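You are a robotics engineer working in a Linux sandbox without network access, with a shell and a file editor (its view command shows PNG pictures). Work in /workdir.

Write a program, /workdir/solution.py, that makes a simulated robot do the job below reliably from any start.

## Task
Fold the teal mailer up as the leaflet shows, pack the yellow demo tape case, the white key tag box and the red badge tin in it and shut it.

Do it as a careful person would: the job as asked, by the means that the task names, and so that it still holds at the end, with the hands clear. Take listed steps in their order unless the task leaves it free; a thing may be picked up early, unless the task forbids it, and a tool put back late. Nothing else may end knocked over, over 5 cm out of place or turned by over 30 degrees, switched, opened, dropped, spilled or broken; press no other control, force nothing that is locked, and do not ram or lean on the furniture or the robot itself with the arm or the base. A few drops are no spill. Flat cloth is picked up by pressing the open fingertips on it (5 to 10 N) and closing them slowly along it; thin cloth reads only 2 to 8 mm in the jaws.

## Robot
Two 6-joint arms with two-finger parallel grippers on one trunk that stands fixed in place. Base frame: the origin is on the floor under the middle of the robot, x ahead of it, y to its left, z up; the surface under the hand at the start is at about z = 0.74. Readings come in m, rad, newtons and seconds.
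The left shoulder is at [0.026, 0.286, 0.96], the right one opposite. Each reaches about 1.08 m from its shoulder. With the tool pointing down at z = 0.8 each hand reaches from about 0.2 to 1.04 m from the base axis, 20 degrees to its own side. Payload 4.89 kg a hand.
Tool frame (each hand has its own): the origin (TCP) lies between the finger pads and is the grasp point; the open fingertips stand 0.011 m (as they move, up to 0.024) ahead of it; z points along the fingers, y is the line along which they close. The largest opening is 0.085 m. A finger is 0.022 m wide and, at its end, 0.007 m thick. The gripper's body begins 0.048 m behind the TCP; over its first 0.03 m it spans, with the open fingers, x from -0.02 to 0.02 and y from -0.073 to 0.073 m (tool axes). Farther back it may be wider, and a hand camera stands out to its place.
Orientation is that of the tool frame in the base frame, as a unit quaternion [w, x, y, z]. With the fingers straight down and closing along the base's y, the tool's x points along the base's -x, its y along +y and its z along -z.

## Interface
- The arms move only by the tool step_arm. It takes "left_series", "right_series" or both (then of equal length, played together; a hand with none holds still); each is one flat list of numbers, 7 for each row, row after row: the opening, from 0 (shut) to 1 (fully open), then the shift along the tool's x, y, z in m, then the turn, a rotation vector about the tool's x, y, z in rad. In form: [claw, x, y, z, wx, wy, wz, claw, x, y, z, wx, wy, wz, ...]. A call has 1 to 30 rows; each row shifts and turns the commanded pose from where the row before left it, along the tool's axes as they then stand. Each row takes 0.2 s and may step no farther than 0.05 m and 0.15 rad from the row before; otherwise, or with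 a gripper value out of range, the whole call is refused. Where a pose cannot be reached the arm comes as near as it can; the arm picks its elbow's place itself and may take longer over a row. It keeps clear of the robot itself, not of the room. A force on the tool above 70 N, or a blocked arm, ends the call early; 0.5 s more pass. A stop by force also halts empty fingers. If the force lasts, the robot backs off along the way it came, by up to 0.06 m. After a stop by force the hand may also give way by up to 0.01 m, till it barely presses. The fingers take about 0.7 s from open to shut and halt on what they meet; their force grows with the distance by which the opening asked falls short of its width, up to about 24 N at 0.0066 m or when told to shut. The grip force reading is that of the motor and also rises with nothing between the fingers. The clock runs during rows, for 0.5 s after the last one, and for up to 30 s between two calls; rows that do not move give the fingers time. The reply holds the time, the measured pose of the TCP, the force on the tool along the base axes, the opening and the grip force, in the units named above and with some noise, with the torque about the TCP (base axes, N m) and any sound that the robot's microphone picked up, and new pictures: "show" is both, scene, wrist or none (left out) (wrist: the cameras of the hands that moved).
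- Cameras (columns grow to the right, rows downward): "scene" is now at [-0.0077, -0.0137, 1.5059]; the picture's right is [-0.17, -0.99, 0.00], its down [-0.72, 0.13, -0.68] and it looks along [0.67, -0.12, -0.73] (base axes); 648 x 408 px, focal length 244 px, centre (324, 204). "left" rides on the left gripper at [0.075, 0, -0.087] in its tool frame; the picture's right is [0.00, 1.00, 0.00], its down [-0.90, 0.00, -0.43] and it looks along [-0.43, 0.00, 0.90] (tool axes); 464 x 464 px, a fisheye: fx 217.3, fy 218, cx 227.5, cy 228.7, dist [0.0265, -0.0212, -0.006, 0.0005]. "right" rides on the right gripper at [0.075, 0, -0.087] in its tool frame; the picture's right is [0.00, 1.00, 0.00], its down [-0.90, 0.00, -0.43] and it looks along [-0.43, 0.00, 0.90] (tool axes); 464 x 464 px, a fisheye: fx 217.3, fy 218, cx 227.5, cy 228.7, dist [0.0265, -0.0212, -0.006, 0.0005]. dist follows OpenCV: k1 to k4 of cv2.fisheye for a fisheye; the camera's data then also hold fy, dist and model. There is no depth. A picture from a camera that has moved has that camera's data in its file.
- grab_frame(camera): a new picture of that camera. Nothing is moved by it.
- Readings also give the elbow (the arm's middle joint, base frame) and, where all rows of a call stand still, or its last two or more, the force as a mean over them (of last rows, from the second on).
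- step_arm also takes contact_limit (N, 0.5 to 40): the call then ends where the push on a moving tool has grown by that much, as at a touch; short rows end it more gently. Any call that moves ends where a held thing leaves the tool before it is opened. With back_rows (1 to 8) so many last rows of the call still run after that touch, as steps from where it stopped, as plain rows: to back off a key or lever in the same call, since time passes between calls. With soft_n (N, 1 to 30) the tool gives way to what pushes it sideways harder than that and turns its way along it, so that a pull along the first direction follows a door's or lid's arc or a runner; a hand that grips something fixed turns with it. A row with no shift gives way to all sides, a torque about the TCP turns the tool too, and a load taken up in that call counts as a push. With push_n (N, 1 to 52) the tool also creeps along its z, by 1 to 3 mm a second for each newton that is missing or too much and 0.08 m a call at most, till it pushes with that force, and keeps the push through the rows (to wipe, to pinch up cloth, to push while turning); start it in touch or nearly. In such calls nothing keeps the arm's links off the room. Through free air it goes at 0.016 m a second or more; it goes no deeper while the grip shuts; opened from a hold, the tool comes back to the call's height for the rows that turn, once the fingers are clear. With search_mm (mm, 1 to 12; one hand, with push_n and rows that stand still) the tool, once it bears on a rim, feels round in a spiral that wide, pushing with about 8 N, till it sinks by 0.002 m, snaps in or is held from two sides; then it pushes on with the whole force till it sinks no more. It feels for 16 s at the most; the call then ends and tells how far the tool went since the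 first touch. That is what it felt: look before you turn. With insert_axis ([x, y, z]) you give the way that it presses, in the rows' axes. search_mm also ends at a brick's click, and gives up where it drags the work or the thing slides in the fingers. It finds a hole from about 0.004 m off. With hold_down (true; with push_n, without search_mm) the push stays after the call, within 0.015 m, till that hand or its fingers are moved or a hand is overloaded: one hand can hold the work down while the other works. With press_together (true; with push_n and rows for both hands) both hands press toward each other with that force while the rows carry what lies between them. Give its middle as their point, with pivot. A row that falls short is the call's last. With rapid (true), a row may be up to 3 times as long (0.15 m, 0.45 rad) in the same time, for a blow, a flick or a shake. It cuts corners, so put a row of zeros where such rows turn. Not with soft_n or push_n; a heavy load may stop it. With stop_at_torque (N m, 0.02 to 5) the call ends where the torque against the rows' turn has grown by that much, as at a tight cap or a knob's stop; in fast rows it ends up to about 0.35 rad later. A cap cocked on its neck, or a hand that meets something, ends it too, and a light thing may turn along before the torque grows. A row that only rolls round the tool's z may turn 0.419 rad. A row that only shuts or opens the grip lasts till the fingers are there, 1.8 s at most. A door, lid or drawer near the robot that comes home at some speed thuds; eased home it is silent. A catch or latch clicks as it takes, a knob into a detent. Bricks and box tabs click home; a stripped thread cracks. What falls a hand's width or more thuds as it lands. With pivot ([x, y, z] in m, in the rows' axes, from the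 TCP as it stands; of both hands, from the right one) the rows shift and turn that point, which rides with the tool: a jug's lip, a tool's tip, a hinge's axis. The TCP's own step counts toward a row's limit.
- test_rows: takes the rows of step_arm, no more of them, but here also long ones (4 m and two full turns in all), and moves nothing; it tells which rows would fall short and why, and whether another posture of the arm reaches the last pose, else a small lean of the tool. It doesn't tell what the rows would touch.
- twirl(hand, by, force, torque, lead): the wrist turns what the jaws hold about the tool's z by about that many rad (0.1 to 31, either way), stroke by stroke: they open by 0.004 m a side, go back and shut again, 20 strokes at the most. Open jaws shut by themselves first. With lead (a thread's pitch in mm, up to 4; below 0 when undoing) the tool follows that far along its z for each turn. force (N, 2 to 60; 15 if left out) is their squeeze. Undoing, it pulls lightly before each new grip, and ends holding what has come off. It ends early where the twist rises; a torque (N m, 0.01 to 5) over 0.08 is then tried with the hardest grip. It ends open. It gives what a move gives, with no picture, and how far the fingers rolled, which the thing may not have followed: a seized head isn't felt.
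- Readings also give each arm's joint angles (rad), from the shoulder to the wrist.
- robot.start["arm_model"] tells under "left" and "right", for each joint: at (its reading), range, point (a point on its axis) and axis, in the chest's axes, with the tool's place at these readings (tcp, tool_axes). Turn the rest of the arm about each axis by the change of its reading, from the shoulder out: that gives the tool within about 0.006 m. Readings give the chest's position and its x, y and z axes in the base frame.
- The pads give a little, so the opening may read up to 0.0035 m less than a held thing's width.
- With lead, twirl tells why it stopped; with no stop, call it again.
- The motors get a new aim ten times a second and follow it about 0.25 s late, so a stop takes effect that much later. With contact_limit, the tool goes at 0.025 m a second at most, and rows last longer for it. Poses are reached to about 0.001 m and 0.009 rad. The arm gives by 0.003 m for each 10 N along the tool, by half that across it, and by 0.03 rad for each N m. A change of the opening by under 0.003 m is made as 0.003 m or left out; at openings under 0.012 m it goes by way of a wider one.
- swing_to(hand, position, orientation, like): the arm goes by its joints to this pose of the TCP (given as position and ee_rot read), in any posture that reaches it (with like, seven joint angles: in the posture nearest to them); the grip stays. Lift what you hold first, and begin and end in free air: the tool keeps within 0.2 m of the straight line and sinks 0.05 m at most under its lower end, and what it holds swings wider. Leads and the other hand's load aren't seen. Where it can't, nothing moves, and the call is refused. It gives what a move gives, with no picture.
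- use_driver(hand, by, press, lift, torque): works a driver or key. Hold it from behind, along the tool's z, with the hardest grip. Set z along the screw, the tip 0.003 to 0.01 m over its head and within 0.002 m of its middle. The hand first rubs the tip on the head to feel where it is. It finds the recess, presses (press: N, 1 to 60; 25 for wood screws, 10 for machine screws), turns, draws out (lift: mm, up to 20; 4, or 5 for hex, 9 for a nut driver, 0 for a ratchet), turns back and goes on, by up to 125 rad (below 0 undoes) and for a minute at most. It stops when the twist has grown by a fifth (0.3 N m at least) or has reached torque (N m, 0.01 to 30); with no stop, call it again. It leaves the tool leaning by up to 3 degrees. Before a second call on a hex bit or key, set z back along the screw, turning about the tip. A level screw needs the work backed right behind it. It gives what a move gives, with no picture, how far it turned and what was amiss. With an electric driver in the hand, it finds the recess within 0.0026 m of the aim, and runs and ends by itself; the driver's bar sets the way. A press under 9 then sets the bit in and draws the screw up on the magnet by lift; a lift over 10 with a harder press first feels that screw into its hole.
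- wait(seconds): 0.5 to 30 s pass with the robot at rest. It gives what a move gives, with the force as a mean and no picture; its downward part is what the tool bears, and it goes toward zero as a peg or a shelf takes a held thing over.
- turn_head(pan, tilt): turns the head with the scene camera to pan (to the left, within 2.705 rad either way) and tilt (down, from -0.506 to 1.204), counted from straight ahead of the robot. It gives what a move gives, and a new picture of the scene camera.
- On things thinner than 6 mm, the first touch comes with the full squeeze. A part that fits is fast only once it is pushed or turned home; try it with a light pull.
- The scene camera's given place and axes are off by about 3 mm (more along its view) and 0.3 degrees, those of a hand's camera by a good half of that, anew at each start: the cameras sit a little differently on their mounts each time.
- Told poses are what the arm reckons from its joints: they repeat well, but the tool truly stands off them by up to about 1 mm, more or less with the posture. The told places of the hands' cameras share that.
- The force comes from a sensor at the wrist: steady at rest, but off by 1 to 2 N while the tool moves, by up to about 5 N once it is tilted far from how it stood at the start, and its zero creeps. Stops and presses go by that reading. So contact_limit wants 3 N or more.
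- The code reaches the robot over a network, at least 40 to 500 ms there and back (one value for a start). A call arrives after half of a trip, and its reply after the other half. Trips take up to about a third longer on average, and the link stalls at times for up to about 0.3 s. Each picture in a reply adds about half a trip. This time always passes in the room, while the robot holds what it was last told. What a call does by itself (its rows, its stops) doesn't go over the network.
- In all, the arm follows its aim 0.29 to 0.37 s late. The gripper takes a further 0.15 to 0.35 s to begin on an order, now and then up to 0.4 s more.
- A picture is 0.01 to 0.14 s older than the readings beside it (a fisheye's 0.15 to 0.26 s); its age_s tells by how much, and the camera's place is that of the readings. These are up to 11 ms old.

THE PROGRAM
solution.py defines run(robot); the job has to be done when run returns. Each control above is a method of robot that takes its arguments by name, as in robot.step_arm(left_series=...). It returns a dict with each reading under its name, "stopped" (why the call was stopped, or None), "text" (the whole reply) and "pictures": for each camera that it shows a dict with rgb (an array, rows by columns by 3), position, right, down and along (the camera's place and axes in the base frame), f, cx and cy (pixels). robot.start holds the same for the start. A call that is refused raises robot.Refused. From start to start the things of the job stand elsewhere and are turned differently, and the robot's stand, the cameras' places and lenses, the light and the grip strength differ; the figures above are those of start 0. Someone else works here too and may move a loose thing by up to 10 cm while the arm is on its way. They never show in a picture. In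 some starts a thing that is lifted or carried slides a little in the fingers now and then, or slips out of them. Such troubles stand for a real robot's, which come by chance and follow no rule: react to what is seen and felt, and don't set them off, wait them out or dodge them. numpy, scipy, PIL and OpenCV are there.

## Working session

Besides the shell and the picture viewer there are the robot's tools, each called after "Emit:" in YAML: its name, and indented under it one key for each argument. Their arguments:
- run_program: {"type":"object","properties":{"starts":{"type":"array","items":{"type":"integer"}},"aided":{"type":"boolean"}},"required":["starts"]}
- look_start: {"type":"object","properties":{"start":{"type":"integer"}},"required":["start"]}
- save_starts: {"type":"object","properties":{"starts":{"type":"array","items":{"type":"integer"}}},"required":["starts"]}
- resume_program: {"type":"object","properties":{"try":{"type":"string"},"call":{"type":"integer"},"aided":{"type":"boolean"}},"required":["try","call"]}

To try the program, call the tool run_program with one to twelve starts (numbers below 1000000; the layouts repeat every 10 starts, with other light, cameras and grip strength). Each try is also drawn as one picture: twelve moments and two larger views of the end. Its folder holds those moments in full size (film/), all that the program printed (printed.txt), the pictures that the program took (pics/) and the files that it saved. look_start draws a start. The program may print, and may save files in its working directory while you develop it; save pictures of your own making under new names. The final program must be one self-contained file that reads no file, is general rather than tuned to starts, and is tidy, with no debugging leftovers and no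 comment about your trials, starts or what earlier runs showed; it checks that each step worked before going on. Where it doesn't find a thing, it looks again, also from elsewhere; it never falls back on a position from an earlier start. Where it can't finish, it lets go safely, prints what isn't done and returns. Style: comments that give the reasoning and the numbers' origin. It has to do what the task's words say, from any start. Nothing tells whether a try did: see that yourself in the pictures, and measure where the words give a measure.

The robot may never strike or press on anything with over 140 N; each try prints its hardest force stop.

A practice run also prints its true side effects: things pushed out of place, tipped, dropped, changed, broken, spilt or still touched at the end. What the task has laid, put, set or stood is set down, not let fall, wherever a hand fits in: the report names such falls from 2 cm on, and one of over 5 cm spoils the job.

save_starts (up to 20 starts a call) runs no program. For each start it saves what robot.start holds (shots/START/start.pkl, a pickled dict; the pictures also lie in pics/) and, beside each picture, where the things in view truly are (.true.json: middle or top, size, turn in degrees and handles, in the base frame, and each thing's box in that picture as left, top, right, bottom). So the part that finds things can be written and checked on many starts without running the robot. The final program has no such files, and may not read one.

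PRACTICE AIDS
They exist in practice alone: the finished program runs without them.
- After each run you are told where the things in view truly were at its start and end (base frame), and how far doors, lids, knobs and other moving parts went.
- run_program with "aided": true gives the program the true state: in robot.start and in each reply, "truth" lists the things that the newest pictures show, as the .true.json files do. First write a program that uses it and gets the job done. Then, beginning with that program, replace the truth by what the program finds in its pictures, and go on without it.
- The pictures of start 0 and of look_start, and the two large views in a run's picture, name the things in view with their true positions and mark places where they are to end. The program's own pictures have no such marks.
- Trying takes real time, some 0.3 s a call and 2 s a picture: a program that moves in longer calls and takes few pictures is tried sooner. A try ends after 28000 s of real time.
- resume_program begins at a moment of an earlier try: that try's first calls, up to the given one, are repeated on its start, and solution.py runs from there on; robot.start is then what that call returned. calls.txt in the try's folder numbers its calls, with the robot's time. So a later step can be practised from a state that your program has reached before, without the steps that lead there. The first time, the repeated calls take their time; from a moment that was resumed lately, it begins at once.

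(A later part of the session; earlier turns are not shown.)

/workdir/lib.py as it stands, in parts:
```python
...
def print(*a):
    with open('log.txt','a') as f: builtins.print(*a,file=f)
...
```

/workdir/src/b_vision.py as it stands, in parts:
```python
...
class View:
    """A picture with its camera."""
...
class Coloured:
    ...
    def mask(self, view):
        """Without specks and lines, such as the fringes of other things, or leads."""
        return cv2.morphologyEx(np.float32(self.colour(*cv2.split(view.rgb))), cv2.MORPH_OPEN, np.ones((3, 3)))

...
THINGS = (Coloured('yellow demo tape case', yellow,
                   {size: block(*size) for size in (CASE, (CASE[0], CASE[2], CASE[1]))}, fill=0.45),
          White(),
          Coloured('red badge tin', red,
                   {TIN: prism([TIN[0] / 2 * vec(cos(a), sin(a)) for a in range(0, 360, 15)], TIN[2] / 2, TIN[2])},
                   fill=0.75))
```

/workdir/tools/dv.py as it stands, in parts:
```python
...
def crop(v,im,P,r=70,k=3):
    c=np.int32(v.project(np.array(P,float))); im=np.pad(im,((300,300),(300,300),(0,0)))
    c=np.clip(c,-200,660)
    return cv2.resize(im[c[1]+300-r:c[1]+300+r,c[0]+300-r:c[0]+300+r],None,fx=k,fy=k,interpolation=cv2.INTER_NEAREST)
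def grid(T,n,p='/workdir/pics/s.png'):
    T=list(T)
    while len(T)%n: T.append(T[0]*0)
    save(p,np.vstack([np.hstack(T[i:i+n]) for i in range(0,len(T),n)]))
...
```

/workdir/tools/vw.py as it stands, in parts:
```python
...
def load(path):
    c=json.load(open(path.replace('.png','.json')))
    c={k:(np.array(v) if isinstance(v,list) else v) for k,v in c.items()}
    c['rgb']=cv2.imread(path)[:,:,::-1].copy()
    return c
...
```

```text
truly, at the start (base frame, m): teal mailer middle [0.663, -0.054, 0.741], turned -106.0 degrees; yellow demo tape case middle [0.79, 0.275, 0.783], turned -90.0 degrees; teal mailer inside top [0.667, -0.055, 0.743], turned -106.0 degrees; white key tag box middle [0.599, 0.318, 0.757], turned -57.0 degrees; red badge tin middle [0.71, 0.275, 0.758], turned -90.0 degrees; teal mailer right front ear middle [0.541, -0.139, 0.741], turned to -0.0 degrees (shut 90.0, open 0.0); teal mailer right outer wall middle [0.627, -0.178, 0.741], turned to -0.0 degrees (shut 90.0, open 0.0); teal mailer right wall top middle [0.617, -0.215, 0.741], turned to 0.0 degrees (shut 90.0, open 0.0); teal mailer front wall middle [0.573, -0.027, 0.741], turned to 0.0 degrees (shut 90.0, open 0.0); teal mailer right inner wall middle [0.606, -0.252, 0.741], turned to 0.0 degrees (shut 90.0, open 0.0); red patch plug middle [0.812, 0.458, 0.754], turned -90.0 degrees; green patch plug middle [0.812, 0.418, 0.754], turned -90.0 degrees; blue patch plug middle [0.812, 0.498, 0.754], turned -90.0 degrees; order board middle [0.7, 0.275, 0.744], turned -90.0 degrees; yellow patch plug middle [0.812, 0.378, 0.754], turned -90.0 degrees; orange patch plug middle [0.812, 0.538, 0.754], turned -90.0 degrees
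truly, at the end (base frame, m): teal mailer left wall top middle [0.695, 0.003, 0.812], turned to 91.3 degrees (shut 90.0, open 0.0); teal mailer right wall top middle [0.692, -0.177, 0.812], turned to 92.9 degrees (shut 90.0, open 0.0); teal mailer left outer wall middle [0.695, 0.007, 0.777], turned to 89.6 degrees (shut 90.0, open 0.0); teal mailer left lid wing middle [0.695, -0.005, 0.787], turned to 89.4 degrees (shut 90.0, open 0.0); teal mailer right outer wall middle [0.692, -0.18, 0.777], turned to 89.6 degrees (shut 90.0, open 0.0); teal mailer right lid wing middle [0.693, -0.168, 0.787], turned to 91.4 degrees (shut 90.0, open 0.0); order board middle [0.7, 0.275, 0.744], turned -90.0 degrees; teal mailer lid middle [0.694, -0.087, 0.813], turned to 88.7 degrees (shut 90.0, open 0.0); teal mailer back wall middle [0.752, -0.088, 0.777], turned to 90.5 degrees (shut 90.0, open 0.0); blue t-shirt middle [0.927, -0.473, 0.774], its own corners (two of the hem, then the upper outer ends) [[0.927, -0.542, 0.742], [0.927, -0.486, 0.741], [1.021, -0.446, 0.741], [0.845, -0.533, 0.745]], the middle of its top edge [0.932, -0.382, 0.741], 21% lying open; teal mailer tuck flap middle [0.637, -0.086, 0.782], turned to 90.9 degrees (shut 90.0, open 0.0); teal mailer front wall middle [0.634, -0.086, 0.777], turned to 89.5 degrees (shut 90.0, open 0.0); yellow patch plug middle [0.812, 0.378, 0.754], turned -90.0 degrees; green patch plug middle [0.812, 0.418, 0.754], turned -90.0 degrees; yellow patch lead middle [0.945, 0.378, 0.752]; red patch plug middle [0.812, 0.458, 0.754], turned -90.0 degrees
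truly, parts that move: teal mailer right front ear turns from 90 (shut) to 0 (open) degrees: -0 at the start, -27.8 to 163.9 on the way, 89.5 at the end; teal mailer right outer wall turns from 90 (shut) to 0 (open) degrees: -0 at the start, -0 to 90.3 on the way, 89.6 at the end; teal mailer right wall top turns from 90 (shut) to 0 (open) degrees: 0 at the start, -1.2 to 99.6 on the way, 92.9 at the end; teal mailer front wall turns from 90 (shut) to 0 (open) degrees: 0 at the start, -2.3 to 148.4 on the way, 89.5 at the end; teal mailer right inner wall turns from 90 (shut) to 0 (open) degrees: 0 at the start, 0 to 99.1 on the way, 86.5 at the end; teal mailer right back ear turns from 90 (shut) to 0 (open) degrees: 0 at the start, -76.5 to 150 on the way, 89.5 at the end; teal mailer left inner wall turns from 90 (shut) to 0 (open) degrees: 0 at the start, 0 to 109.1 on the way, 88.2 at the end; teal mailer right lid wing turns from 90 (shut) to 0 (open) degrees: 0 at the start, 0 to 155.5 on the way, 91.4 at the end
The mailer is folded, packed and shut.

start 79: the program ran to its end; ended at 855 s after 406 calls; force stops 0; side effects: none; picture: runs/071_start79/film.png
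truly, at the start (base frame, m): teal mailer middle [0.707, -0.2, 0.741], turned -78.0 degrees; yellow demo tape case middle [0.875, 0.123, 0.783], turned -89.0 degrees; teal mailer inside top [0.711, -0.199, 0.743], turned -78.0 degrees; white key tag box middle [0.69, 0.075, 0.757], turned 152.0 degrees; red badge tin middle [0.795, 0.121, 0.758], turned -89.0 degrees; teal mailer right outer wall middle [0.733, -0.326, 0.741], turned to -0.0 degrees (shut 90.0, open 0.0); teal mailer right front ear middle [0.639, -0.333, 0.741], turned to -0.0 degrees (shut 90.0, open 0.0); teal mailer right wall top middle [0.74, -0.364, 0.741], turned to 0.0 degrees (shut 90.0, open 0.0); teal mailer front wall middle [0.615, -0.219, 0.741], turned to -0.0 degrees (shut 90.0, open 0.0); teal mailer right inner wall middle [0.748, -0.402, 0.741], turned to 0.0 degrees (shut 90.0, open 0.0); teal mailer right back ear middle [0.821, -0.295, 0.741], turned to 0.0 degrees (shut 90.0, open 0.0); teal mailer back wall middle [0.8, -0.181, 0.741], turned to -0.0 degrees (shut 90.0, open 0.0); teal mailer left front ear middle [0.592, -0.104, 0.741], turned to -0.0 degrees (shut 90.0, open 0.0); teal mailer right lid wing middle [0.912, -0.269, 0.741], turned to 0.0 degrees (shut 90.0, open 0.0); teal mailer left outer wall middle [0.681, -0.074, 0.741], turned to -0.0 degrees (shut 90.0, open 0.0); teal mailer lid middle [0.891, -0.163, 0.741], turned to -0.0 degrees (shut 90.0, open 0.0)
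truly, at the end (base frame, m): teal mailer left wall top middle [0.707, -0.112, 0.812], turned to 91.8 degrees (shut 90.0, open 0.0); teal mailer right wall top middle [0.707, -0.293, 0.812], turned to 92.3 degrees (shut 90.0, open 0.0); teal mailer left outer wall middle [0.707, -0.109, 0.777], turned to 89.6 degrees (shut 90.0, open 0.0); teal mailer left lid wing middle [0.708, -0.12, 0.787], turned to 89.4 degrees (shut 90.0, open 0.0); teal mailer right outer wall middle [0.707, -0.296, 0.777], turned to 89.6 degrees (shut 90.0, open 0.0); teal mailer right lid wing middle [0.708, -0.285, 0.787], turned to 90.0 degrees (shut 90.0, open 0.0); order board middle [0.785, 0.121, 0.744], turned -89.0 degrees; teal mailer lid middle [0.708, -0.203, 0.813], turned to 88.8 degrees (shut 90.0, open 0.0); teal mailer back wall middle [0.766, -0.203, 0.777], turned to 90.5 degrees (shut 90.0, open 0.0); teal mailer tuck flap middle [0.651, -0.202, 0.782], turned to 90.8 degrees (shut 90.0, open 0.0); teal mailer front wall middle [0.648, -0.202, 0.777], turned to 89.6 degrees (shut 90.0, open 0.0); yellow patch plug middle [0.912, 0.228, 0.754], turned -90.0 degrees; green patch plug middle [0.912, 0.268, 0.754], turned -90.0 degrees; blue t-shirt middle [1.027, -0.623, 0.774], its own corners (two of the hem, then the upper outer ends) [[1.027, -0.692, 0.742], [1.027, -0.636, 0.741], [1.121, -0.596, 0.741], [0.945, -0.683, 0.745]], the middle of its top edge [1.032, -0.532, 0.741], 21% lying open; red patch plug middle [0.912, 0.308, 0.754], turned -90.0 degrees; yellow patch lead middle [1.045, 0.228, 0.752]
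truly, parts that move: teal mailer right outer wall turns from 90 (shut) to 0 (open) degrees: -0 at the start, -0 to 90.4 on the way, 89.6 at the end; teal mailer right front ear turns from 90 (shut) to 0 (open) degrees: -0 at the start, -22.4 to 168.8 on the way, 89.5 at the end; teal mailer right wall top turns from 90 (shut) to 0 (open) degrees: 0 at the start, -1.2 to 99.5 on the way, 92.3 at the end; teal mailer front wall turns from 90 (shut) to 0 (open) degrees: -0 at the start, -2.3 to 146.2 on the way, 89.6 at the end; teal mailer right inner wall turns from 90 (shut) to 0 (open) degrees: 0 at the start, 0 to 110.5 on the way, 87.1 at the end; teal mailer right back ear turns from 90 (shut) to 0 (open) degrees: 0 at the start, -75.2 to 156.6 on the way, 89.5 at the end; teal mailer back wall turns from 90 (shut) to 0 (open) degrees: -0 at the start, -1.3 to 161.6 on the way, 90.5 at the end; teal mailer left front ear turns from 90 (shut) to 0 (open) degrees: -0 at the start, -22.4 to 167.5 on the way, 90 at the end
The mailer is folded, packed and shut.
```

```bash
cd /workdir && ls runs/071_start71 runs/071_start74; ls runs/071_start71/pics | tail -50 | tr '\n' ' '; echo; sed -n '178,290p' runs/071_start74/calls.txt | cut -c1-130 | head -120; ls runs/071_start74/pics | tail -30 | tr '\n' ' '
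```

```text
runs/071_start71:
calls.txt
film
film.png
pics
printed.txt
solution.py

runs/071_start74:
calls.txt
film
film.png
pics
printed.txt
solution.py
265_left.json 265_left.png 269_right.json 269_right.png 274_left.json 274_left.png 277_left.json 277_left.png 281_left.json 281_left.png 284_left.json 284_left.png 288_right.json 288_right.png 299_left.json 299_left.png 302_left.json 302_left.png 306_right.json 306_right.png 317_left.json 317_left.png 320_left.json 320_left.png 324_right.json 324_right.png 335_left.json 335_left.png 338_left.json 338_left.png 342_right.json 342_right.png 353_left.json 353_left.png 356_left.json 356_left.png 360_right.json 360_right.png 370_left.json 370_left.png 373_left.json 373_left.png 378_right.json 378_right.png 388_left.json 388_left.png 391_left.json 391_left.png 395_right.json 395_right.png 
178 392.9 s grab_frame
179 394.5 s step_arm
180 397.8 s step_arm
181 404.3 s step_arm
182 406.9 s step_arm
183 409.2 s step_arm
184 411.2 s step_arm
185 412.9 s step_arm
186 415.2 s step_arm
187 419.1 s step_arm
188 420.2 s wait
189 421.2 s step_arm
190 423.5 s step_arm
191 425.2 s step_arm
192 426.3 s step_arm
193 428.6 s step_arm
194 429.8 s wait
195 429.9 s grab_frame
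196 433.5 s step_arm
197 436.1 s step_arm
198 438.0 s step_arm
199 439.3 s step_arm
200 440.8 s step_arm
201 444.3 s step_arm
202 446.2 s step_arm
203 448.4 s step_arm
204 449.6 s step_arm
205 451.1 s step_arm
206 454.2 s step_arm
207 455.4 s wait
208 455.6 s grab_frame
209 455.8 s grab_frame
210 457.1 s step_arm
211 458.4 s step_arm
212 459.5 s wait
213 459.6 s grab_frame
214 461.2 s step_arm
215 462.3 s wait
216 462.4 s grab_frame
217 463.6 s step_arm
218 465.3 s step_arm
219 466.4 s wait
220 466.6 s grab_frame
221 468.2 s step_arm
222 469.3 s wait
223 469.4 s grab_frame
224 472.9 s step_arm
225 474.6 s step_arm
226 475.7 s wait
227 475.8 s grab_frame
228 477.0 s step_arm
229 478.1 s wait
230 478.2 s grab_frame
231 480.2 s step_arm
232 481.4 s step_arm
233 482.5 s wait
234 482.6 s grab_frame
235 482.9 s test_rows
236 485.0 s step_arm
237 486.2 s wait
238 486.3 s grab_frame
239 488.0 s step_arm
240 490.7 s step_arm
241 491.8 s wait
242 491.9 s grab_frame
243 494.4 s step_arm
244 495.5 s wait
245 495.6 s grab_frame
246 496.8 s step_arm
247 497.9 s wait
248 498.0 s grab_frame
249 498.3 s test_rows
250 503.1 s step_arm
251 504.2 s wait
252 504.3 s grab_frame
253 506.0 s step_arm
254 509.1 s step_arm
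255 510.3 s wait
256 510.4 s grab_frame
257 512.0 s step_arm
258 513.1 s wait
259 513.2 s grab_frame
260 514.4 s step_arm
261 515.5 s wait
262 515.6 s grab_frame
263 516.0 s test_rows
264 519.9 s step_arm
265 521.0 s wait
266 521.1 s grab_frame
267 522.8 s step_arm
268 525.9 s step_arm
269 527.0 s wait
270 527.1 s grab_frame
271 528.7 s step_arm
272 529.8 s wait
273 529.9 s grab_frame
274 531.1 s step_arm
275 532.3 s wait
276 532.4 s grab_frame
277 534.3 s step_arm
278 535.2 s step_arm
279 536.9 s step_arm
280 537.8 s step_arm
266_left.json 266_left.png 269_left.json 269_left.png 273_right.json 273_right.png 278_left.json 278_left.png 282_left.json 282_left.png 285_left.json 285_left.png 288_right.json 288_right.png 292_left.json 292_left.png 296_left.json 296_left.png 300_left.json 300_left.png 303_right.json 303_right.png 307_left.json 307_left.png 311_left.json 311_left.png 314_left.json 314_left.png 317_right.json 317_right.png 
```

```bash
cd /workdir && cat src/z_dev.py; cat resume.sh; cat tools/dv.py | head -60
```

```text
# ======================= DEV ONLY =======================
import time, builtins, traceback
np.set_printoptions(precision=1, suppress=True, linewidth=200)
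def log(*a):
    with open('log.txt', 'a') as f: builtins.print(*a, file=f)
SHORT={'teal mailer ':'','right ':'R','left ':'L','front ':'F','back ':'B','outer wall':'out','inner wall':'in','wall top':'top','lid wing':'wing','tuck flap':'flap'}
def short(n):
    for k, v in SHORT.items(): n = n.replace(k, v)
    return n
class Spy:
    def __init__(s, r):
        s.r, s.start, s.Refused, s.T, s.n, s.job = r, r.start, r.Refused, {}, 0, None
        s.take(r.start)
        if 'arm_model' not in s.start: s.start = {**s.start, 'arm_model': {h: {'point': [[0, 0, 0]]} for h in SIDES}}
    def take(s, r):
        s.fresh = {t['name'] for t in r.get('truth') or []}
        for t in r.get('truth') or []:
            o = s.T.get(t['name'])
            if o and 'centre' in t and 'now' not in t and np.linalg.norm(vec(*o['centre']) - t['centre']) > 0.012 and 'mailer ' not in t['name']:
                log('     ~ truth', t['name'], 1000 * vec(*o['centre']), '->', 1000 * vec(*t['centre']), t['yaw'], 'tilt', t.get('tilt'))
            s.T[t['name']] = t
    def __getattr__(s, k):
        def f(**kw):
            r = getattr(s.r, k)(**kw); s.n += 1; s.take(r)
            extra = ' ; '.join(l for l in r['text'].split('\n') if not l.startswith(('left_', 'right_', 'clock', 'chest', 'head pan', 'left joints allow', 'right joints allow')))
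            extra = extra.replace('the force on the tool changed by as much as was asked', 'TOUCH')
            extra = re.sub(r'; the commanded pose.*', '', extra)
            if k == 'grab_frame':
                import json
                with open('truth.txt', 'a') as f: f.write(json.dumps({'n': s.n, 'pos': [float(x) for x in r['pictures'][kw['camera']]['position']], 'T': s.T}) + '\n')
            if k == 'test_rows' and s.show_tests: log('#%d test_rows' % s.n, {a: b for a, b in r.items() if a != 'text'}, r['text'][:400]); s.show_tests -= 1
            if k == 'step_arm' and s.job:
                o = []
                for h in s.job.hands:
                    if h.name + '_series' in kw:
                        q = r[h.name + '_ee_rot']; R = Rotation.from_quat([*q[1:], q[0]]).as_matrix(); g = 1000 * r[h.name + '_finger_gap']
                        tip = s.job.frame.from_base(1000 * vec(*r[h.name + '_position']) + R[:, 2] * tip_ahead(min(g, 85)))
                        o.append('%s %s F %s%s' % (h.name[0], tip, vec(*r[h.name + '_contact_force']) @ s.job.frame.axes, ' gap %.1f' % g if g > .5 else ''))
                log('#%d t%.0f' % (s.n, r['clock']), ' | '.join(o), extra[:130])
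                if s.verbose and (f := truth_frame(s)):
                    m = s.T['teal mailer']
                    log('        ', ', '.join('%s %.0f%s' % (short(n), t['now'], '?' * (n not in s.fresh)) for n, t in sorted(s.T.items()) if 'now' in t and any(w in n for w in s.verbose)),
                        'box', s.job.frame.from_base(1000 * vec(*m['centre'])), 'yaw', m['yaw'], 'tilt', m.get('tilt'))
            elif 'heard' in extra: log('#%d' % s.n, k, extra[:100])
            return r
        return f
    show_tests = 0; verbose = ()
def truth_frame(spy, name='teal mailer'):
    t = spy.T.get(name)
    return t and Frame(*(1000 * vec(*t['centre'][:2])), 740, t['yaw'])
def spy_on(job, spy):
    spy.job = job
    def err(f):
        t = truth_frame(spy)
        return t.offset(f) if t else vec(*f.origin, f.yaw)
    def wrapm(name, after):
        old = getattr(job, name)
        def new(*a, **k):
            t = time.process_time(); r = old(*a, **k); after(r, a, time.process_time() - t); return r
        setattr(job, name, new)
    seen = {}
    g = globals(); old_match = g['mailer_match']
    def match(views, frame, folds):
        seen['m'] = old_match(views, frame, folds); seen['f'] = frame; seen['folds'] = folds; return seen['m']
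    g['mailer_match'] = match
    def mail(tag):
        def after(r, a, dt):
            tr = {short(n): t['now'] for n, t in spy.T.items() if 'now' in t}
            names = {'back wall', 'lid', *(a[2] if tag == 'mailer' else ())}
            log('  V #%d' % spy.n, tag, r, 'match %.2f' % seen['m'], 'seen err', err(seen['f']), 'used', err(job.frame),
                ', '.join('%s %.0f/%s' % (short(n), seen['folds'][n], tr.get(short(n))) for n in names if n in seen['folds']), '%.1fs' % dt)
        return after
    wrapm('blank_in', mail('blank')); wrapm('blank_stayed', mail('stayed')); wrapm('mailer_in', mail('mailer'))
    def sv(r, a, dt):
        b = spy.T.get('order board')
        log('  V survey edge', job.edge.origin, job.edge.yaw, 'board', job.board.frame.origin, job.board.frame.yaw, 'true', b and 1000 * vec(*b['centre']), 'work', job.work_spot.origin)
    wrapm('survey', sv)
    for th in THINGS:
        for m in ('search', 'refine'):
            def mk(th=th, m=m, old=getattr(th, m)):
                def new(views, *a):
                    depth[0] += 1; t0 = time.process_time(); q, l = old(views, *a); depth[0] -= 1
                    t = spy.T.get(th.name)
                    if not depth[0]:
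                        e = np.r_[l.frame.origin + (0, 0, l.size[2] / 2) - 1000 * vec(*t['centre']), wrap(l.frame.yaw - t['yaw'], -90, 180) * ('tin' not in th.name)] if t else l.frame.origin
                        log('  V #%d' % spy.n, m, th.name, '%.2f' % q, 'err', e, l.size, 'tilt', t and t.get('tilt'), '%.1fs' % (time.process_time() - t0))
                    return q, l
                return new
            setattr(th, m, mk())
    def state(r, a, dt):
        f = truth_frame(spy)
        if f: log('  S', ', '.join('%s %.0f%s' % (short(n), t['now'], '?' * (n not in spy.fresh)) for n, t in sorted(spy.T.items()) if 'now' in t and abs(t['now']) > 2),
            [(n.split()[-1], f.from_base(1000 * vec(*t['centre'])).round().tolist(), round(t['yaw'] - f.yaw), t.get('tilt')) for n, t in spy.T.items() if any(n == x.name for x in THINGS) and 'right outer wall' in job.folds])
    for n in ('fold_end_walls', 'fold_ears', 'lock_side_wall', 'pack', 'fold_lid_panels', 'shut_lid'): wrapm(n, state)
depth = [0]
real_run, RealJob = run, Job
def run(robot):
    spy = Spy(robot)
    class DevJob(RealJob):
        def __init__(s, r):
            RealJob.__init__(s, r); spy_on(s, spy)
        def steps(s):
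            out = dev_steps(s, spy) or RealJob.steps(s)
            def mk(n, f):
                def g():
                    log('==', n); dump(s, spy, n)
                    try: f()
                    except Exception as e: log('EXC', repr(e), [(t.name, t.lineno) for t in traceback.extract_tb(e.__traceback__)]); raise
                return g
            return [(n, mk(n, f)) for n, f in out]
    globals()['Job'] = DevJob
    real_run(spy)
def plain(x):
    if isinstance(x, Frame): return 'Frame(%r,%r,%r,%r)' % (*map(float, x.origin), float(x.yaw))
    if isinstance(x, Lying): return 'Lying(%s,%s)' % (plain(x.frame), plain(x.size))
    if isinstance(x, np.ndarray): return 'np.array(%r)' % x.tolist()
    if isinstance(x, dict): return '{%s}' % ','.join('%s:%s' % (plain(k), plain(v)) for k, v in x.items())
    if isinstance(x, (tuple, list)): return '(%s)' % ''.join(plain(v) + ',' for v in x)
    if isinstance(x, np.generic): return repr(x.item())
    if any(x is t for t in THINGS): return 'THINGS[%d]' % THINGS.index(x)
    return repr(x)
def dump(job, spy, name):
    st = {'job': {k: v for k, v in vars(job).items() if k not in ('arms', 'hands', 'left', 'right') and not callable(v)}, 'frame': job.frame,
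          'hands': [{k: v for k, v in vars(h).items() if k != 'arms'} for h in job.hands]}
    with open('state.txt', 'a') as f: f.write('%d|%s|%s\n' % (spy.n, name, plain(st)))
def restore(job, spy, n, name, st):
    vars(job).update(st['job']); job.arms.frame = st['frame']; spy.n = n
    for h, d in zip(job.hands, st['hands']): vars(h).update(d)
    steps = RealJob.steps(job)
    return steps[[x[0] for x in steps].index(name):]
def dev_steps(job, spy): return None
#!/bin/bash
# resume.sh RUN 'step words' : builds a dev solution that goes on from that step; prints the call number
cd /workdir; L=$(grep "^[0-9]*|[^|]*$2" runs/$1*/state.txt | tail -1); IFS='|' read n name st <<< "$L"
echo "def dev_steps(job, spy): return restore(job, spy, $n, '$name', $st)" > /tmp/tail.py; [ -n "$3" ] && cat $3 >> /tmp/tail.py
./build.sh dev /tmp/tail.py; echo call $n
import sys,glob,re,json; sys.path.insert(0,'/workdir/tools')
exec(open('/workdir/src/a_model.py').read()+open('/workdir/src/b_vision.py').read())
from vw import load,save
np.set_printoptions(precision=1,suppress=True,linewidth=200)
def V(run,n):
    f=sorted(glob.glob(f'/workdir/runs/{run}*/pics/{n:03d}_*.png'))[-1]; return View(load(f))
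def outline(im,cover,col):
    cv2.drawContours(im,cv2.findContours(np.uint8(cover),cv2.RETR_LIST,1)[0],-1,col,1)
def crop(v,im,P,r=70,k=3):
    c=np.int32(v.project(np.array(P,float))); im=np.pad(im,((300,300),(300,300),(0,0)))
    c=np.clip(c,-200,660)
    return cv2.resize(im[c[1]+300-r:c[1]+300+r,c[0]+300-r:c[0]+300+r],None,fx=k,fy=k,interpolation=cv2.INTER_NEAREST)
def grid(T,n,p='/workdir/pics/s.png'):
    T=list(T)
    while len(T)%n: T.append(T[0]*0)
    save(p,np.vstack([np.hstack(T[i:i+n]) for i in range(0,len(T),n)]))
def dataset():
    out=[]
    for d in sorted(glob.glob('/workdir/runs/044_*')):
        fs=sorted(glob.glob(d+'/pics/*.png'))[3:]; T=json.loads(open(d+'/truth.txt').readlines()[-1])['T']
        L=[Lying(Frame(*(1000*vec(*T[th.name]['centre'][:2])),749,T[th.name]['yaw']),size) for th,size in zip(THINGS,((109,17,69),KEY_BOX,TIN))]
        b=T['order board']; m=T['teal mailer']
        out.append(dict(name=d[-2:],views=[View(load(f)) for f in fs],true=L,board=Frame(*(1000*vec(*b['centre'][:2])),740,b['yaw']),blank=Frame(*(1000*vec(*m['centre'][:2])),740,m['yaw'])))
    return out
def shots(run):
    """(call, View, true frame, true folds) of every grab of an aided dev run"""
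    d=glob.glob(f'/workdir/runs/{run}*')[0]; fs=[f for f in sorted(glob.glob(d+'/pics/*.png')) if not f.split('/')[-1].startswith('000')]
    out=[]
    for l,f in zip(open(d+'/truth.txt'),fs):
        j=json.loads(l); T=j['T']; m=T['teal mailer']
        folds={n.replace('teal mailer ','').replace('lid wing','wing').replace('tuck flap','flap'):t['now'] for n,t in T.items() if 'now' in t}
        out.append((j['n'],f,Frame(*(1000*vec(*m['centre'][:2])),740,m['yaw']),folds,T))
    return out
def overlay(v,frame,folds,col=(255,0,255),im=None):
    im=np.uint8(v.rgb).copy() if im is None else im; outline(im,v.mailer_cover(frame,mailer_faces(folds)),col); return im
def tealmap(v):
    return np.uint8(np.dstack([128-127*v.teal,128+127*v.teal,128+0*v.teal]))
```

```bash
cd /workdir && cat > /tmp/a.py <<'E'
exec(open('/workdir/tools/dv.py').read())
r='071_start74'
fs=sorted(glob.glob(f'/workdir/runs/{r}/pics/*.png'))[-20:]
print([f.split('/')[-1] for f in fs])
T=[]
for f in fs:
    im=np.uint8(load(f)['rgb']).copy(); cv2.putText(im,f.split('/')[-1][:-4],(5,20),0,0.7,(255,0,0),2); T.append(cv2.resize(im,(380,380)))
grid(T,5)
E
python3 /tmp/a.py
```

```text
['247_right.png', '251_left.png', '255_left.png', '259_left.png', '262_left.png', '266_left.png', '269_left.png', '273_right.png', '278_left.png', '282_left.png', '285_left.png', '288_right.png', '292_left.png', '296_left.png', '300_left.png', '303_right.png', '307_left.png', '311_left.png', '314_left.png', '317_right.png']
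```

View /workdir/pics/s.png

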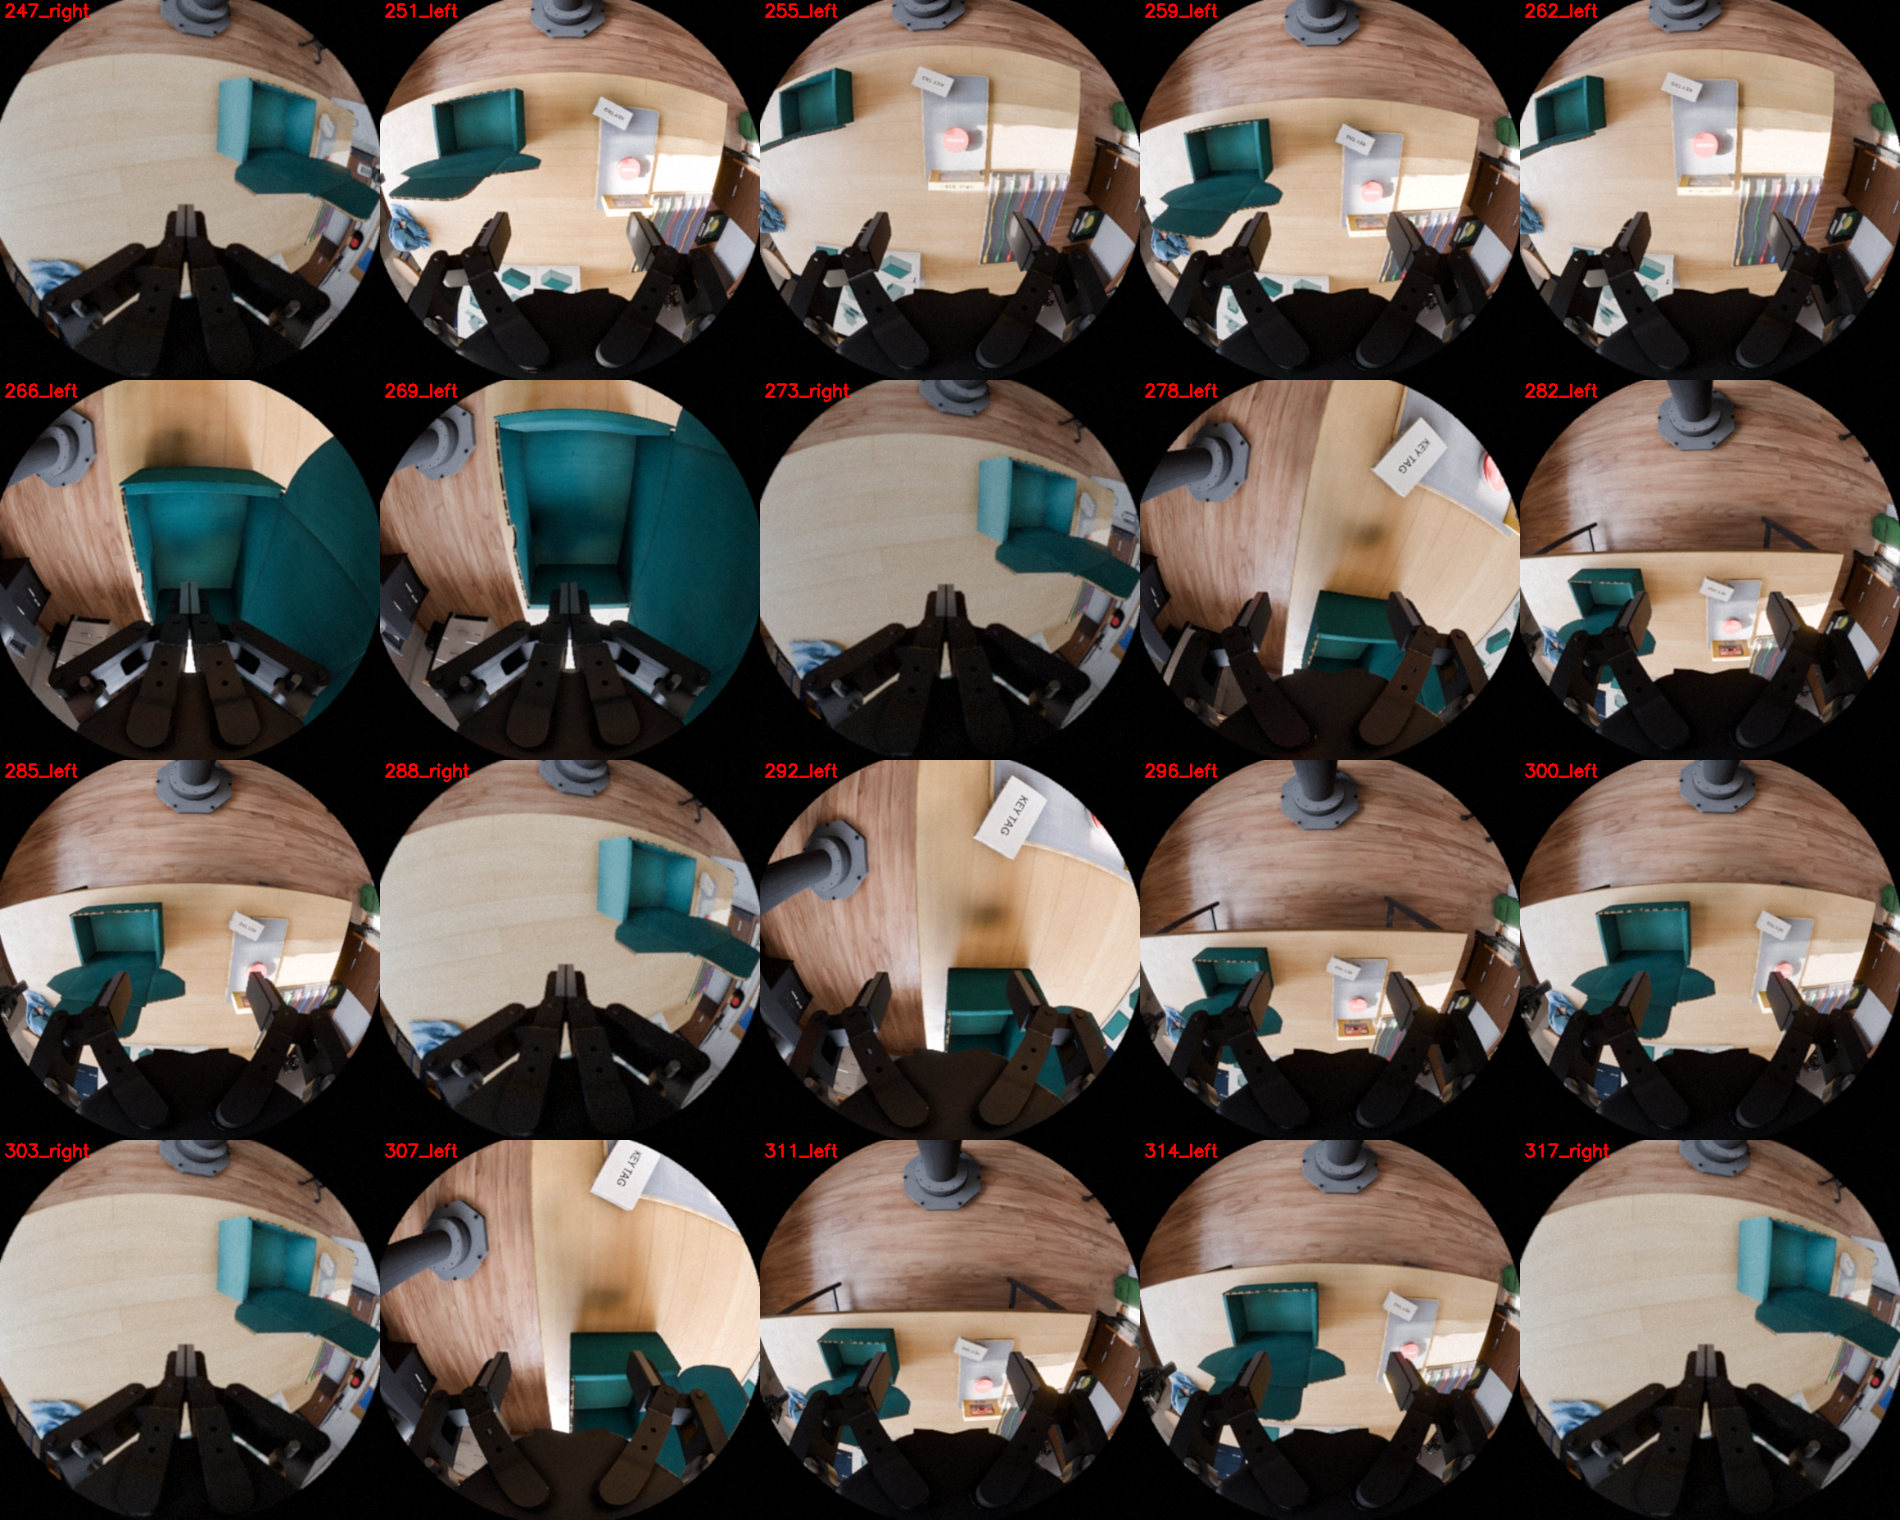

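```bash
cd /workdir && cat > /tmp/a.py <<'E'
exec(open('/workdir/tools/dv.py').read())
r='071_start74'
fs=sorted(glob.glob(f'/workdir/runs/{r}/pics/*.png')); print([f.split('/')[-1][:-4] for f in fs])
T=[];M=[]
for n in ('004_left','251_left','255_left','259_left','262_left','282_left'):
    f=[x for x in fs if n in x]
    if not f: f=[x for x in fs if 'left' in x][1:2]
    v=View(load(f[0])); im=np.uint8(v.rgb)
    T.append(crop(v,im,(890,125,783),50,3)); m=np.uint8(255*THINGS[0].mask(v)); M.append(crop(v,np.dstack([m]*3),(890,125,783),50,3))
r='071_start71'
fs=sorted(glob.glob(f'/workdir/runs/{r}/pics/*.png'))
for n in ('274_left','277_left','281_left','284_left','299_left','302_left'):
    v=View(load([x for x in fs if n in x][0])); M.append(cv2.resize(np.uint8(v.rgb),(300,300)))
for n in ('274_left','277_left','281_left','284_left','299_left','302_left'):
    v=View(load([x for x in fs if n in x][0])); M.append(crop(v,np.uint8(v.rgb),(707,29,765),50,3))
grid(T+M,6)
E
python3 /tmp/a.py; sed -n '225,275p' runs/071_start71/calls.txt | tr '\n' ';'; ls runs/071_start71/pics/*.png | tail -34 | xargs -n1 basename | tr '\n' ' '
```

```text
['000_left', '000_right', '000_scene', '003_left', '004_right', '009_right', '015_left', '016_right', '020_left', '021_right', '028_left', '029_right', '034_left', '035_right', '039_left', '040_right', '046_left', '047_right', '052_left', '053_right', '090_left', '091_right', '117_left', '118_right', '125_right', '134_right', '142_right', '149_left', '150_right', '156_left', '165_left', '173_left', '194_left', '206_left', '207_right', '214_right', '232_right', '246_left', '247_right', '251_left', '255_left', '259_left', '262_left', '266_left', '269_left', '273_right', '278_left', '282_left', '285_left', '288_right', '292_left', '296_left',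 '300_left', '303_right', '307_left', '311_left', '314_left', '317_right']
225 475.8 s wait;226 475.9 s grab_frame;227 477.9 s step_arm;228 479.0 s step_arm;229 480.0 s wait;230 480.1 s grab_frame;231 481.4 s step_arm;232 484.6 s step_arm;233 485.7 s wait;234 485.7 s grab_frame;235 487.3 s step_arm;236 488.4 s wait;237 488.4 s grab_frame;238 495.2 s step_arm;239 497.0 s step_arm;240 498.1 s wait;241 498.1 s grab_frame;242 499.3 s step_arm;243 500.4 s wait;244 500.4 s grab_frame;245 502.4 s step_arm;246 506.0 s step_arm;247 507.0 s wait;248 507.1 s grab_frame;249 507.3 s test_rows;250 511.2 s step_arm;251 512.6 s step_arm;252 514.7 s step_arm;253 516.5 s step_arm;254 518.3 s step_arm;255 519.4 s step_arm;256 522.7 s step_arm;257 523.8 s wait;258 523.8 s grab_frame;259 525.0 s step_arm;260 526.1 s wait;261 526.2 s grab_frame;262 528.2 s step_arm;263 531.9 s step_arm;264 533.0 s wait;265 533.0 s grab_frame;266 533.2 s test_rows;267 537.2 s step_arm;268 538.5 s step_arm;269 540.8 s step_arm;270 542.6 s step_arm;271 544.4 s step_arm;272 545.5 s step_arm;273 548.7 s step_arm;274 549.8 s wait;275 549.8 s grab_frame;224_left.png 225_right.png 229_left.png 232_left.png 235_right.png 240_left.png 249_right.png 253_right.png 262_left.png 265_left.png 269_right.png 274_left.png 277_left.png 281_left.png 284_left.png 288_right.png 299_left.png 302_left.png 306_right.png 317_left.png 320_left.png 324_right.png 335_left.png 338_left.png 342_right.png 353_left.png 356_left.png 360_right.png 370_left.png 373_left.png 378_right.png 388_left.png 391_left.png 395_right.png 
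```

View /workdir/pics/s.png

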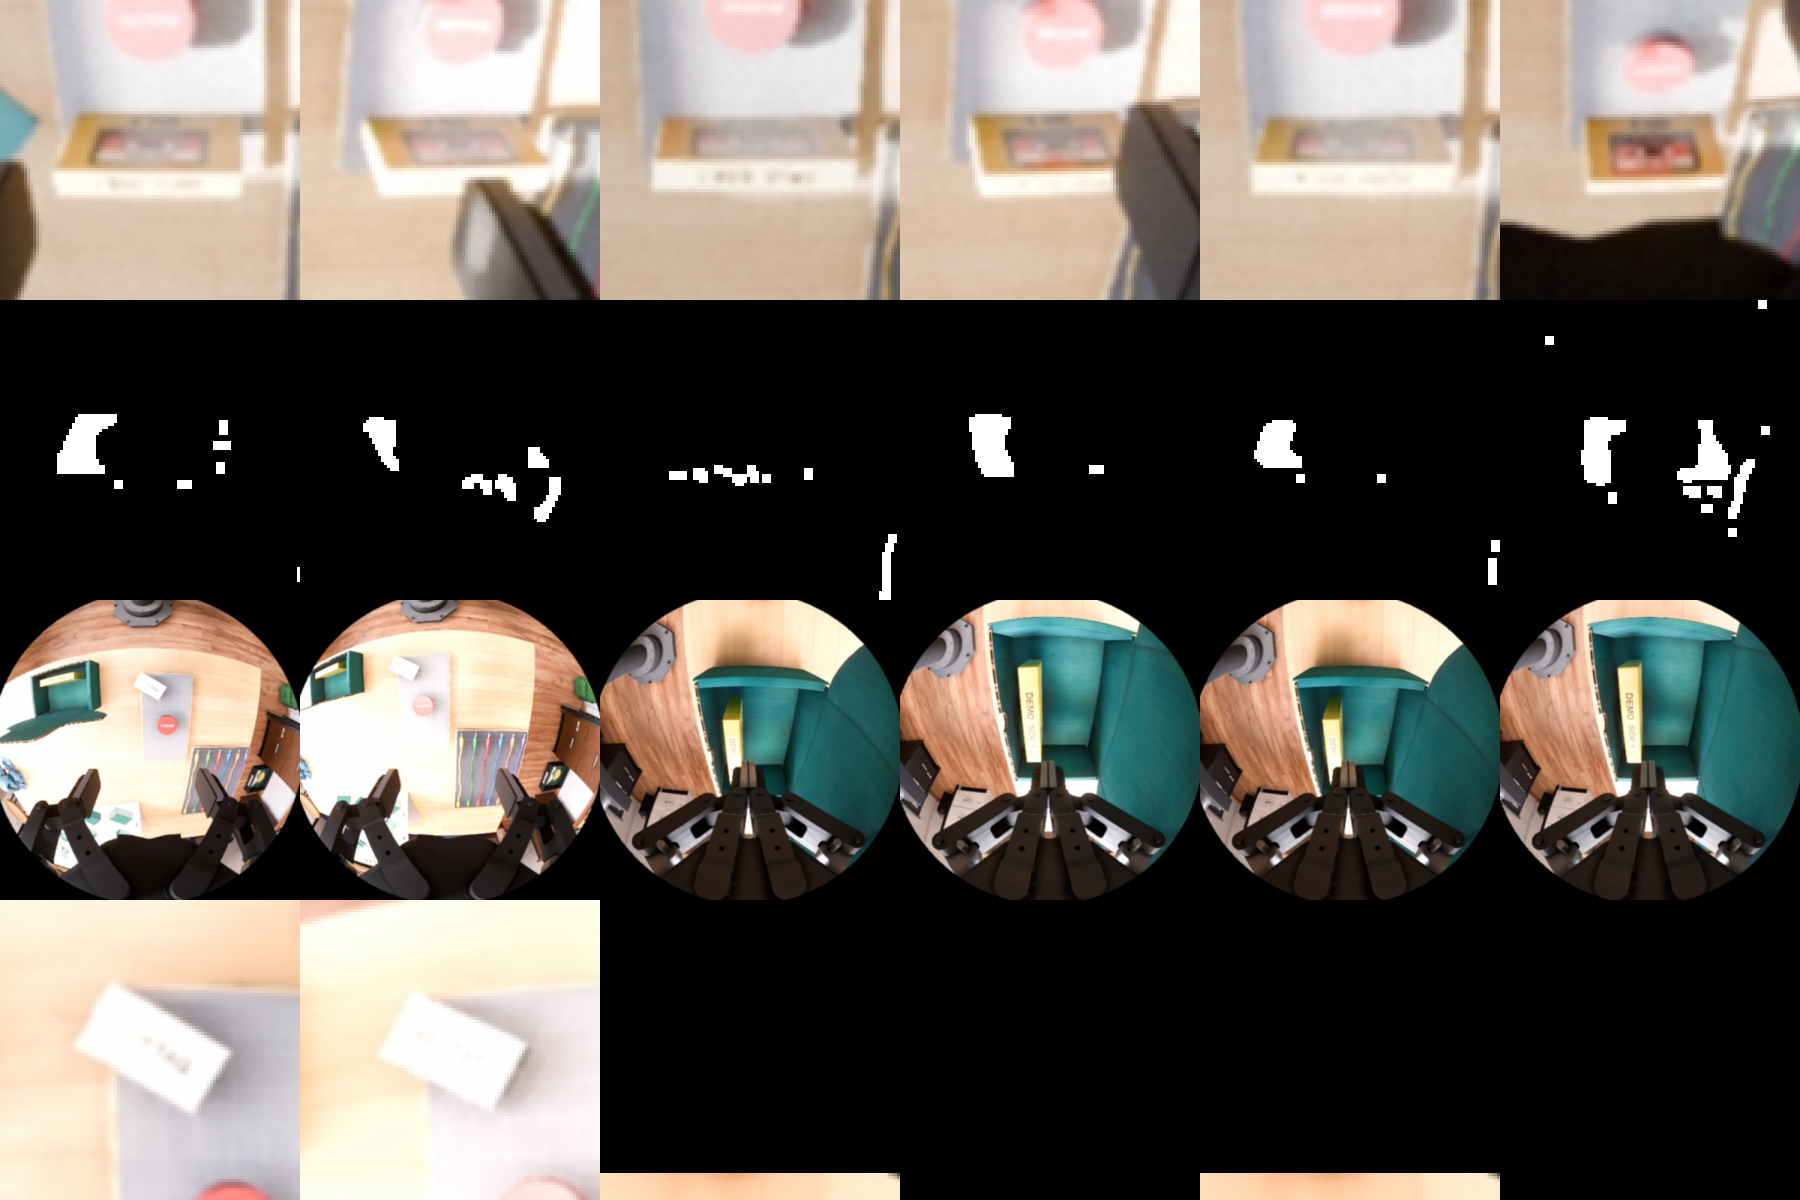

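Emit:
save_starts:
  starts: [100,101,102,103,104,105,106,107,108,109,110,111,112,113,114,115,116,117,118,119]

```text
shots/100: start.pkl, pics/000_scene.true.json, pics/000_right.true.json, pics/000_left.true.json
shots/101: start.pkl, pics/000_scene.true.json, pics/000_right.true.json, pics/000_left.true.json
shots/102: start.pkl, pics/000_scene.true.json, pics/000_right.true.json, pics/000_left.true.json
shots/103: start.pkl, pics/000_scene.true.json, pics/000_right.true.json, pics/000_left.true.json
shots/104: start.pkl, pics/000_scene.true.json, pics/000_right.true.json, pics/000_left.true.json
shots/105: start.pkl, pics/000_scene.true.json, pics/000_right.true.json, pics/000_left.true.json
shots/106: start.pkl, pics/000_scene.true.json, pics/000_right.true.json, pics/000_left.true.json
shots/107: start.pkl, pics/000_scene.true.json, pics/000_right.true.json, pics/000_left.true.json
shots/108: start.pkl, pics/000_scene.true.json, pics/000_right.true.json, pics/000_left.true.json
shots/109: start.pkl, pics/000_scene.true.json, pics/000_right.true.json, pics/000_left.true.json
shots/110: start.pkl, pics/000_scene.true.json, pics/000_right.true.json, pics/000_left.true.json
shots/111: start.pkl, pics/000_scene.true.json, pics/000_right.true.json, pics/000_left.true.json
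shots/112: start.pkl, pics/000_scene.true.json, pics/000_right.true.json, pics/000_left.true.json
shots/113: start.pkl, pics/000_scene.true.json, pics/000_right.true.json, pics/000_left.true.json
shots/114: start.pkl, pics/000_scene.true.json, pics/000_right.true.json, pics/000_left.true.json
shots/115: start.pkl, pics/000_scene.true.json, pics/000_right.true.json, pics/000_left.true.json
shots/116: start.pkl, pics/000_scene.true.json, pics/000_right.true.json, pics/000_left.true.json
shots/117: start.pkl, pics/000_scene.true.json, pics/000_right.true.json, pics/000_left.true.json
shots/118: start.pkl, pics/000_scene.true.json, pics/000_right.true.json, pics/000_left.true.json
shots/119: start.pkl, pics/000_scene.true.json, pics/000_right.true.json, pics/000_left.true.json
```

```bash
cd /workdir; ls shots | tr '\n' ' '; ls shots/100 shots/100/pics; ls -d runs/044_* | tr '\n' ' '; ls runs/044_start2*/pics | head -40 | tr '\n' ' '; nproc; cat tools/vw.py; cat build.sh
```

```text
0 1 10 100 101 102 103 104 105 106 107 108 109 11 110 111 112 113 114 115 116 117 118 119 12 13 14 15 16 17 18 19 2 3 4 5 6 7 8 9 shots/100:
pics
start.pkl

shots/100/pics:
000_left.json
000_left.png
000_left.true.json
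000_right.json
000_right.png
000_right.true.json
000_scene.json
000_scene.png
000_scene.true.json
runs/044_start20 runs/044_start21 runs/044_start23 runs/044_start24 runs/044_start25 runs/044_start26 runs/044_start27 runs/044_start28 runs/044_start29 runs/044_start32 runs/044_start20/pics: 000_left.json 000_left.png 000_right.json 000_right.png 000_scene.json 000_scene.png 003_left.json 003_left.png 004_right.json 004_right.png 009_left.json 009_left.png 013_left.json 013_left.png 016_left.json 016_left.png 022_left.json 022_left.png 028_left.json 028_left.png 034_left.json 034_left.png  runs/044_start21/pics: 000_left.json 000_left.png 000_right.json 000_right.png 000_scene.json 000_scene.png 003_left.json 003_left.png 004_right.json 004_right.png 010_left.json 010_left.png 013_left.json 013_left.png 017_left.json 2
import numpy as np, cv2, json, sys
def load(path):
    c=json.load(open(path.replace('.png','.json')))
    c={k:(np.array(v) if isinstance(v,list) else v) for k,v in c.items()}
    c['rgb']=cv2.imread(path)[:,:,::-1].copy()
    return c
def project(c,P):
    d=P-c['position']
    x,y,z=d@c['right'],d@c['down'],d@c['along']
    if c.get('model')=='fisheye':
        r=np.hypot(x,y); th=np.arctan2(r,z); k=c['dist']
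        td=th*(1+k[0]*th**2+k[1]*th**4+k[2]*th**6+k[3]*th**8)
        s=td/np.maximum(r,1e-9)
        return np.stack([c['cx']+c['f']*s*x,c['cy']+c['fy']*s*y],-1)
    return np.stack([c['cx']+c['f']*x/z,c['cy']+c['f']*y/z],-1)
def plane(c,O,U,V,ur,vr,res):
    u=np.arange(ur[0],ur[1],res);v=np.arange(vr[1],vr[0],-res)
    P=O+u[None,:,None]*U+v[:,None,None]*V
    px=project(c,P).astype(np.float32)
    return cv2.remap(c['rgb'],px[...,0],px[...,1],cv2.INTER_CUBIC)
def pin(c,fov=90,n=900,d=None):
    a=c['along'] if d is None else d/np.linalg.norm(d)
    r=c['right']-a*(a@c['right']); r/=np.linalg.norm(r); dn=np.cross(a,r)
    t=np.tan(np.radians(fov/2))
    return plane(c,c['position']+a,r,-dn,(-t,t),(-t,t),2*t/n)
def save(p,im): cv2.imwrite(p,np.ascontiguousarray(im[:,:,::-1]))
#!/bin/bash
# build.sh            final file;  build.sh dev [tail.py]   with logging (and a dev_steps override)
cd /workdir; cat src/a_model.py src/b_vision.py src/c_motion.py src/d_job.py > solution.py
[ "$1" = dev ] && cat src/z_dev.py $2 >> solution.py
python3 -m py_compile solution.py && wc -l solution.py
```

Emit:
save_starts:
  starts: [120,121,122,123,124,125,126,127,128,129,130,131,132,133,134,135,136,137,138,139]

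```text
shots/120: start.pkl, pics/000_scene.true.json, pics/000_right.true.json, pics/000_left.true.json
shots/121: start.pkl, pics/000_scene.true.json, pics/000_right.true.json, pics/000_left.true.json
shots/122: start.pkl, pics/000_scene.true.json, pics/000_right.true.json, pics/000_left.true.json
shots/123: start.pkl, pics/000_scene.true.json, pics/000_right.true.json, pics/000_left.true.json
shots/124: start.pkl, pics/000_scene.true.json, pics/000_right.true.json, pics/000_left.true.json
shots/125: start.pkl, pics/000_scene.true.json, pics/000_right.true.json, pics/000_left.true.json
shots/126: start.pkl, pics/000_scene.true.json, pics/000_right.true.json, pics/000_left.true.json
shots/127: start.pkl, pics/000_scene.true.json, pics/000_right.true.json, pics/000_left.true.json
shots/128: start.pkl, pics/000_scene.true.json, pics/000_right.true.json, pics/000_left.true.json
shots/129: start.pkl, pics/000_scene.true.json, pics/000_right.true.json, pics/000_left.true.json
shots/130: start.pkl, pics/000_scene.true.json, pics/000_right.true.json, pics/000_left.true.json
shots/131: start.pkl, pics/000_scene.true.json, pics/000_right.true.json, pics/000_left.true.json
shots/132: start.pkl, pics/000_scene.true.json, pics/000_right.true.json, pics/000_left.true.json
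shots/133: start.pkl, pics/000_scene.true.json, pics/000_right.true.json, pics/000_left.true.json
shots/134: start.pkl, pics/000_scene.true.json, pics/000_right.true.json, pics/000_left.true.json
shots/135: start.pkl, pics/000_scene.true.json, pics/000_right.true.json, pics/000_left.true.json
shots/136: start.pkl, pics/000_scene.true.json, pics/000_right.true.json, pics/000_left.true.json
shots/137: start.pkl, pics/000_scene.true.json, pics/000_right.true.json, pics/000_left.true.json
shots/138: start.pkl, pics/000_scene.true.json, pics/000_right.true.json, pics/000_left.true.json
shots/139: start.pkl, pics/000_scene.true.json, pics/000_right.true.json, pics/000_left.true.json
```

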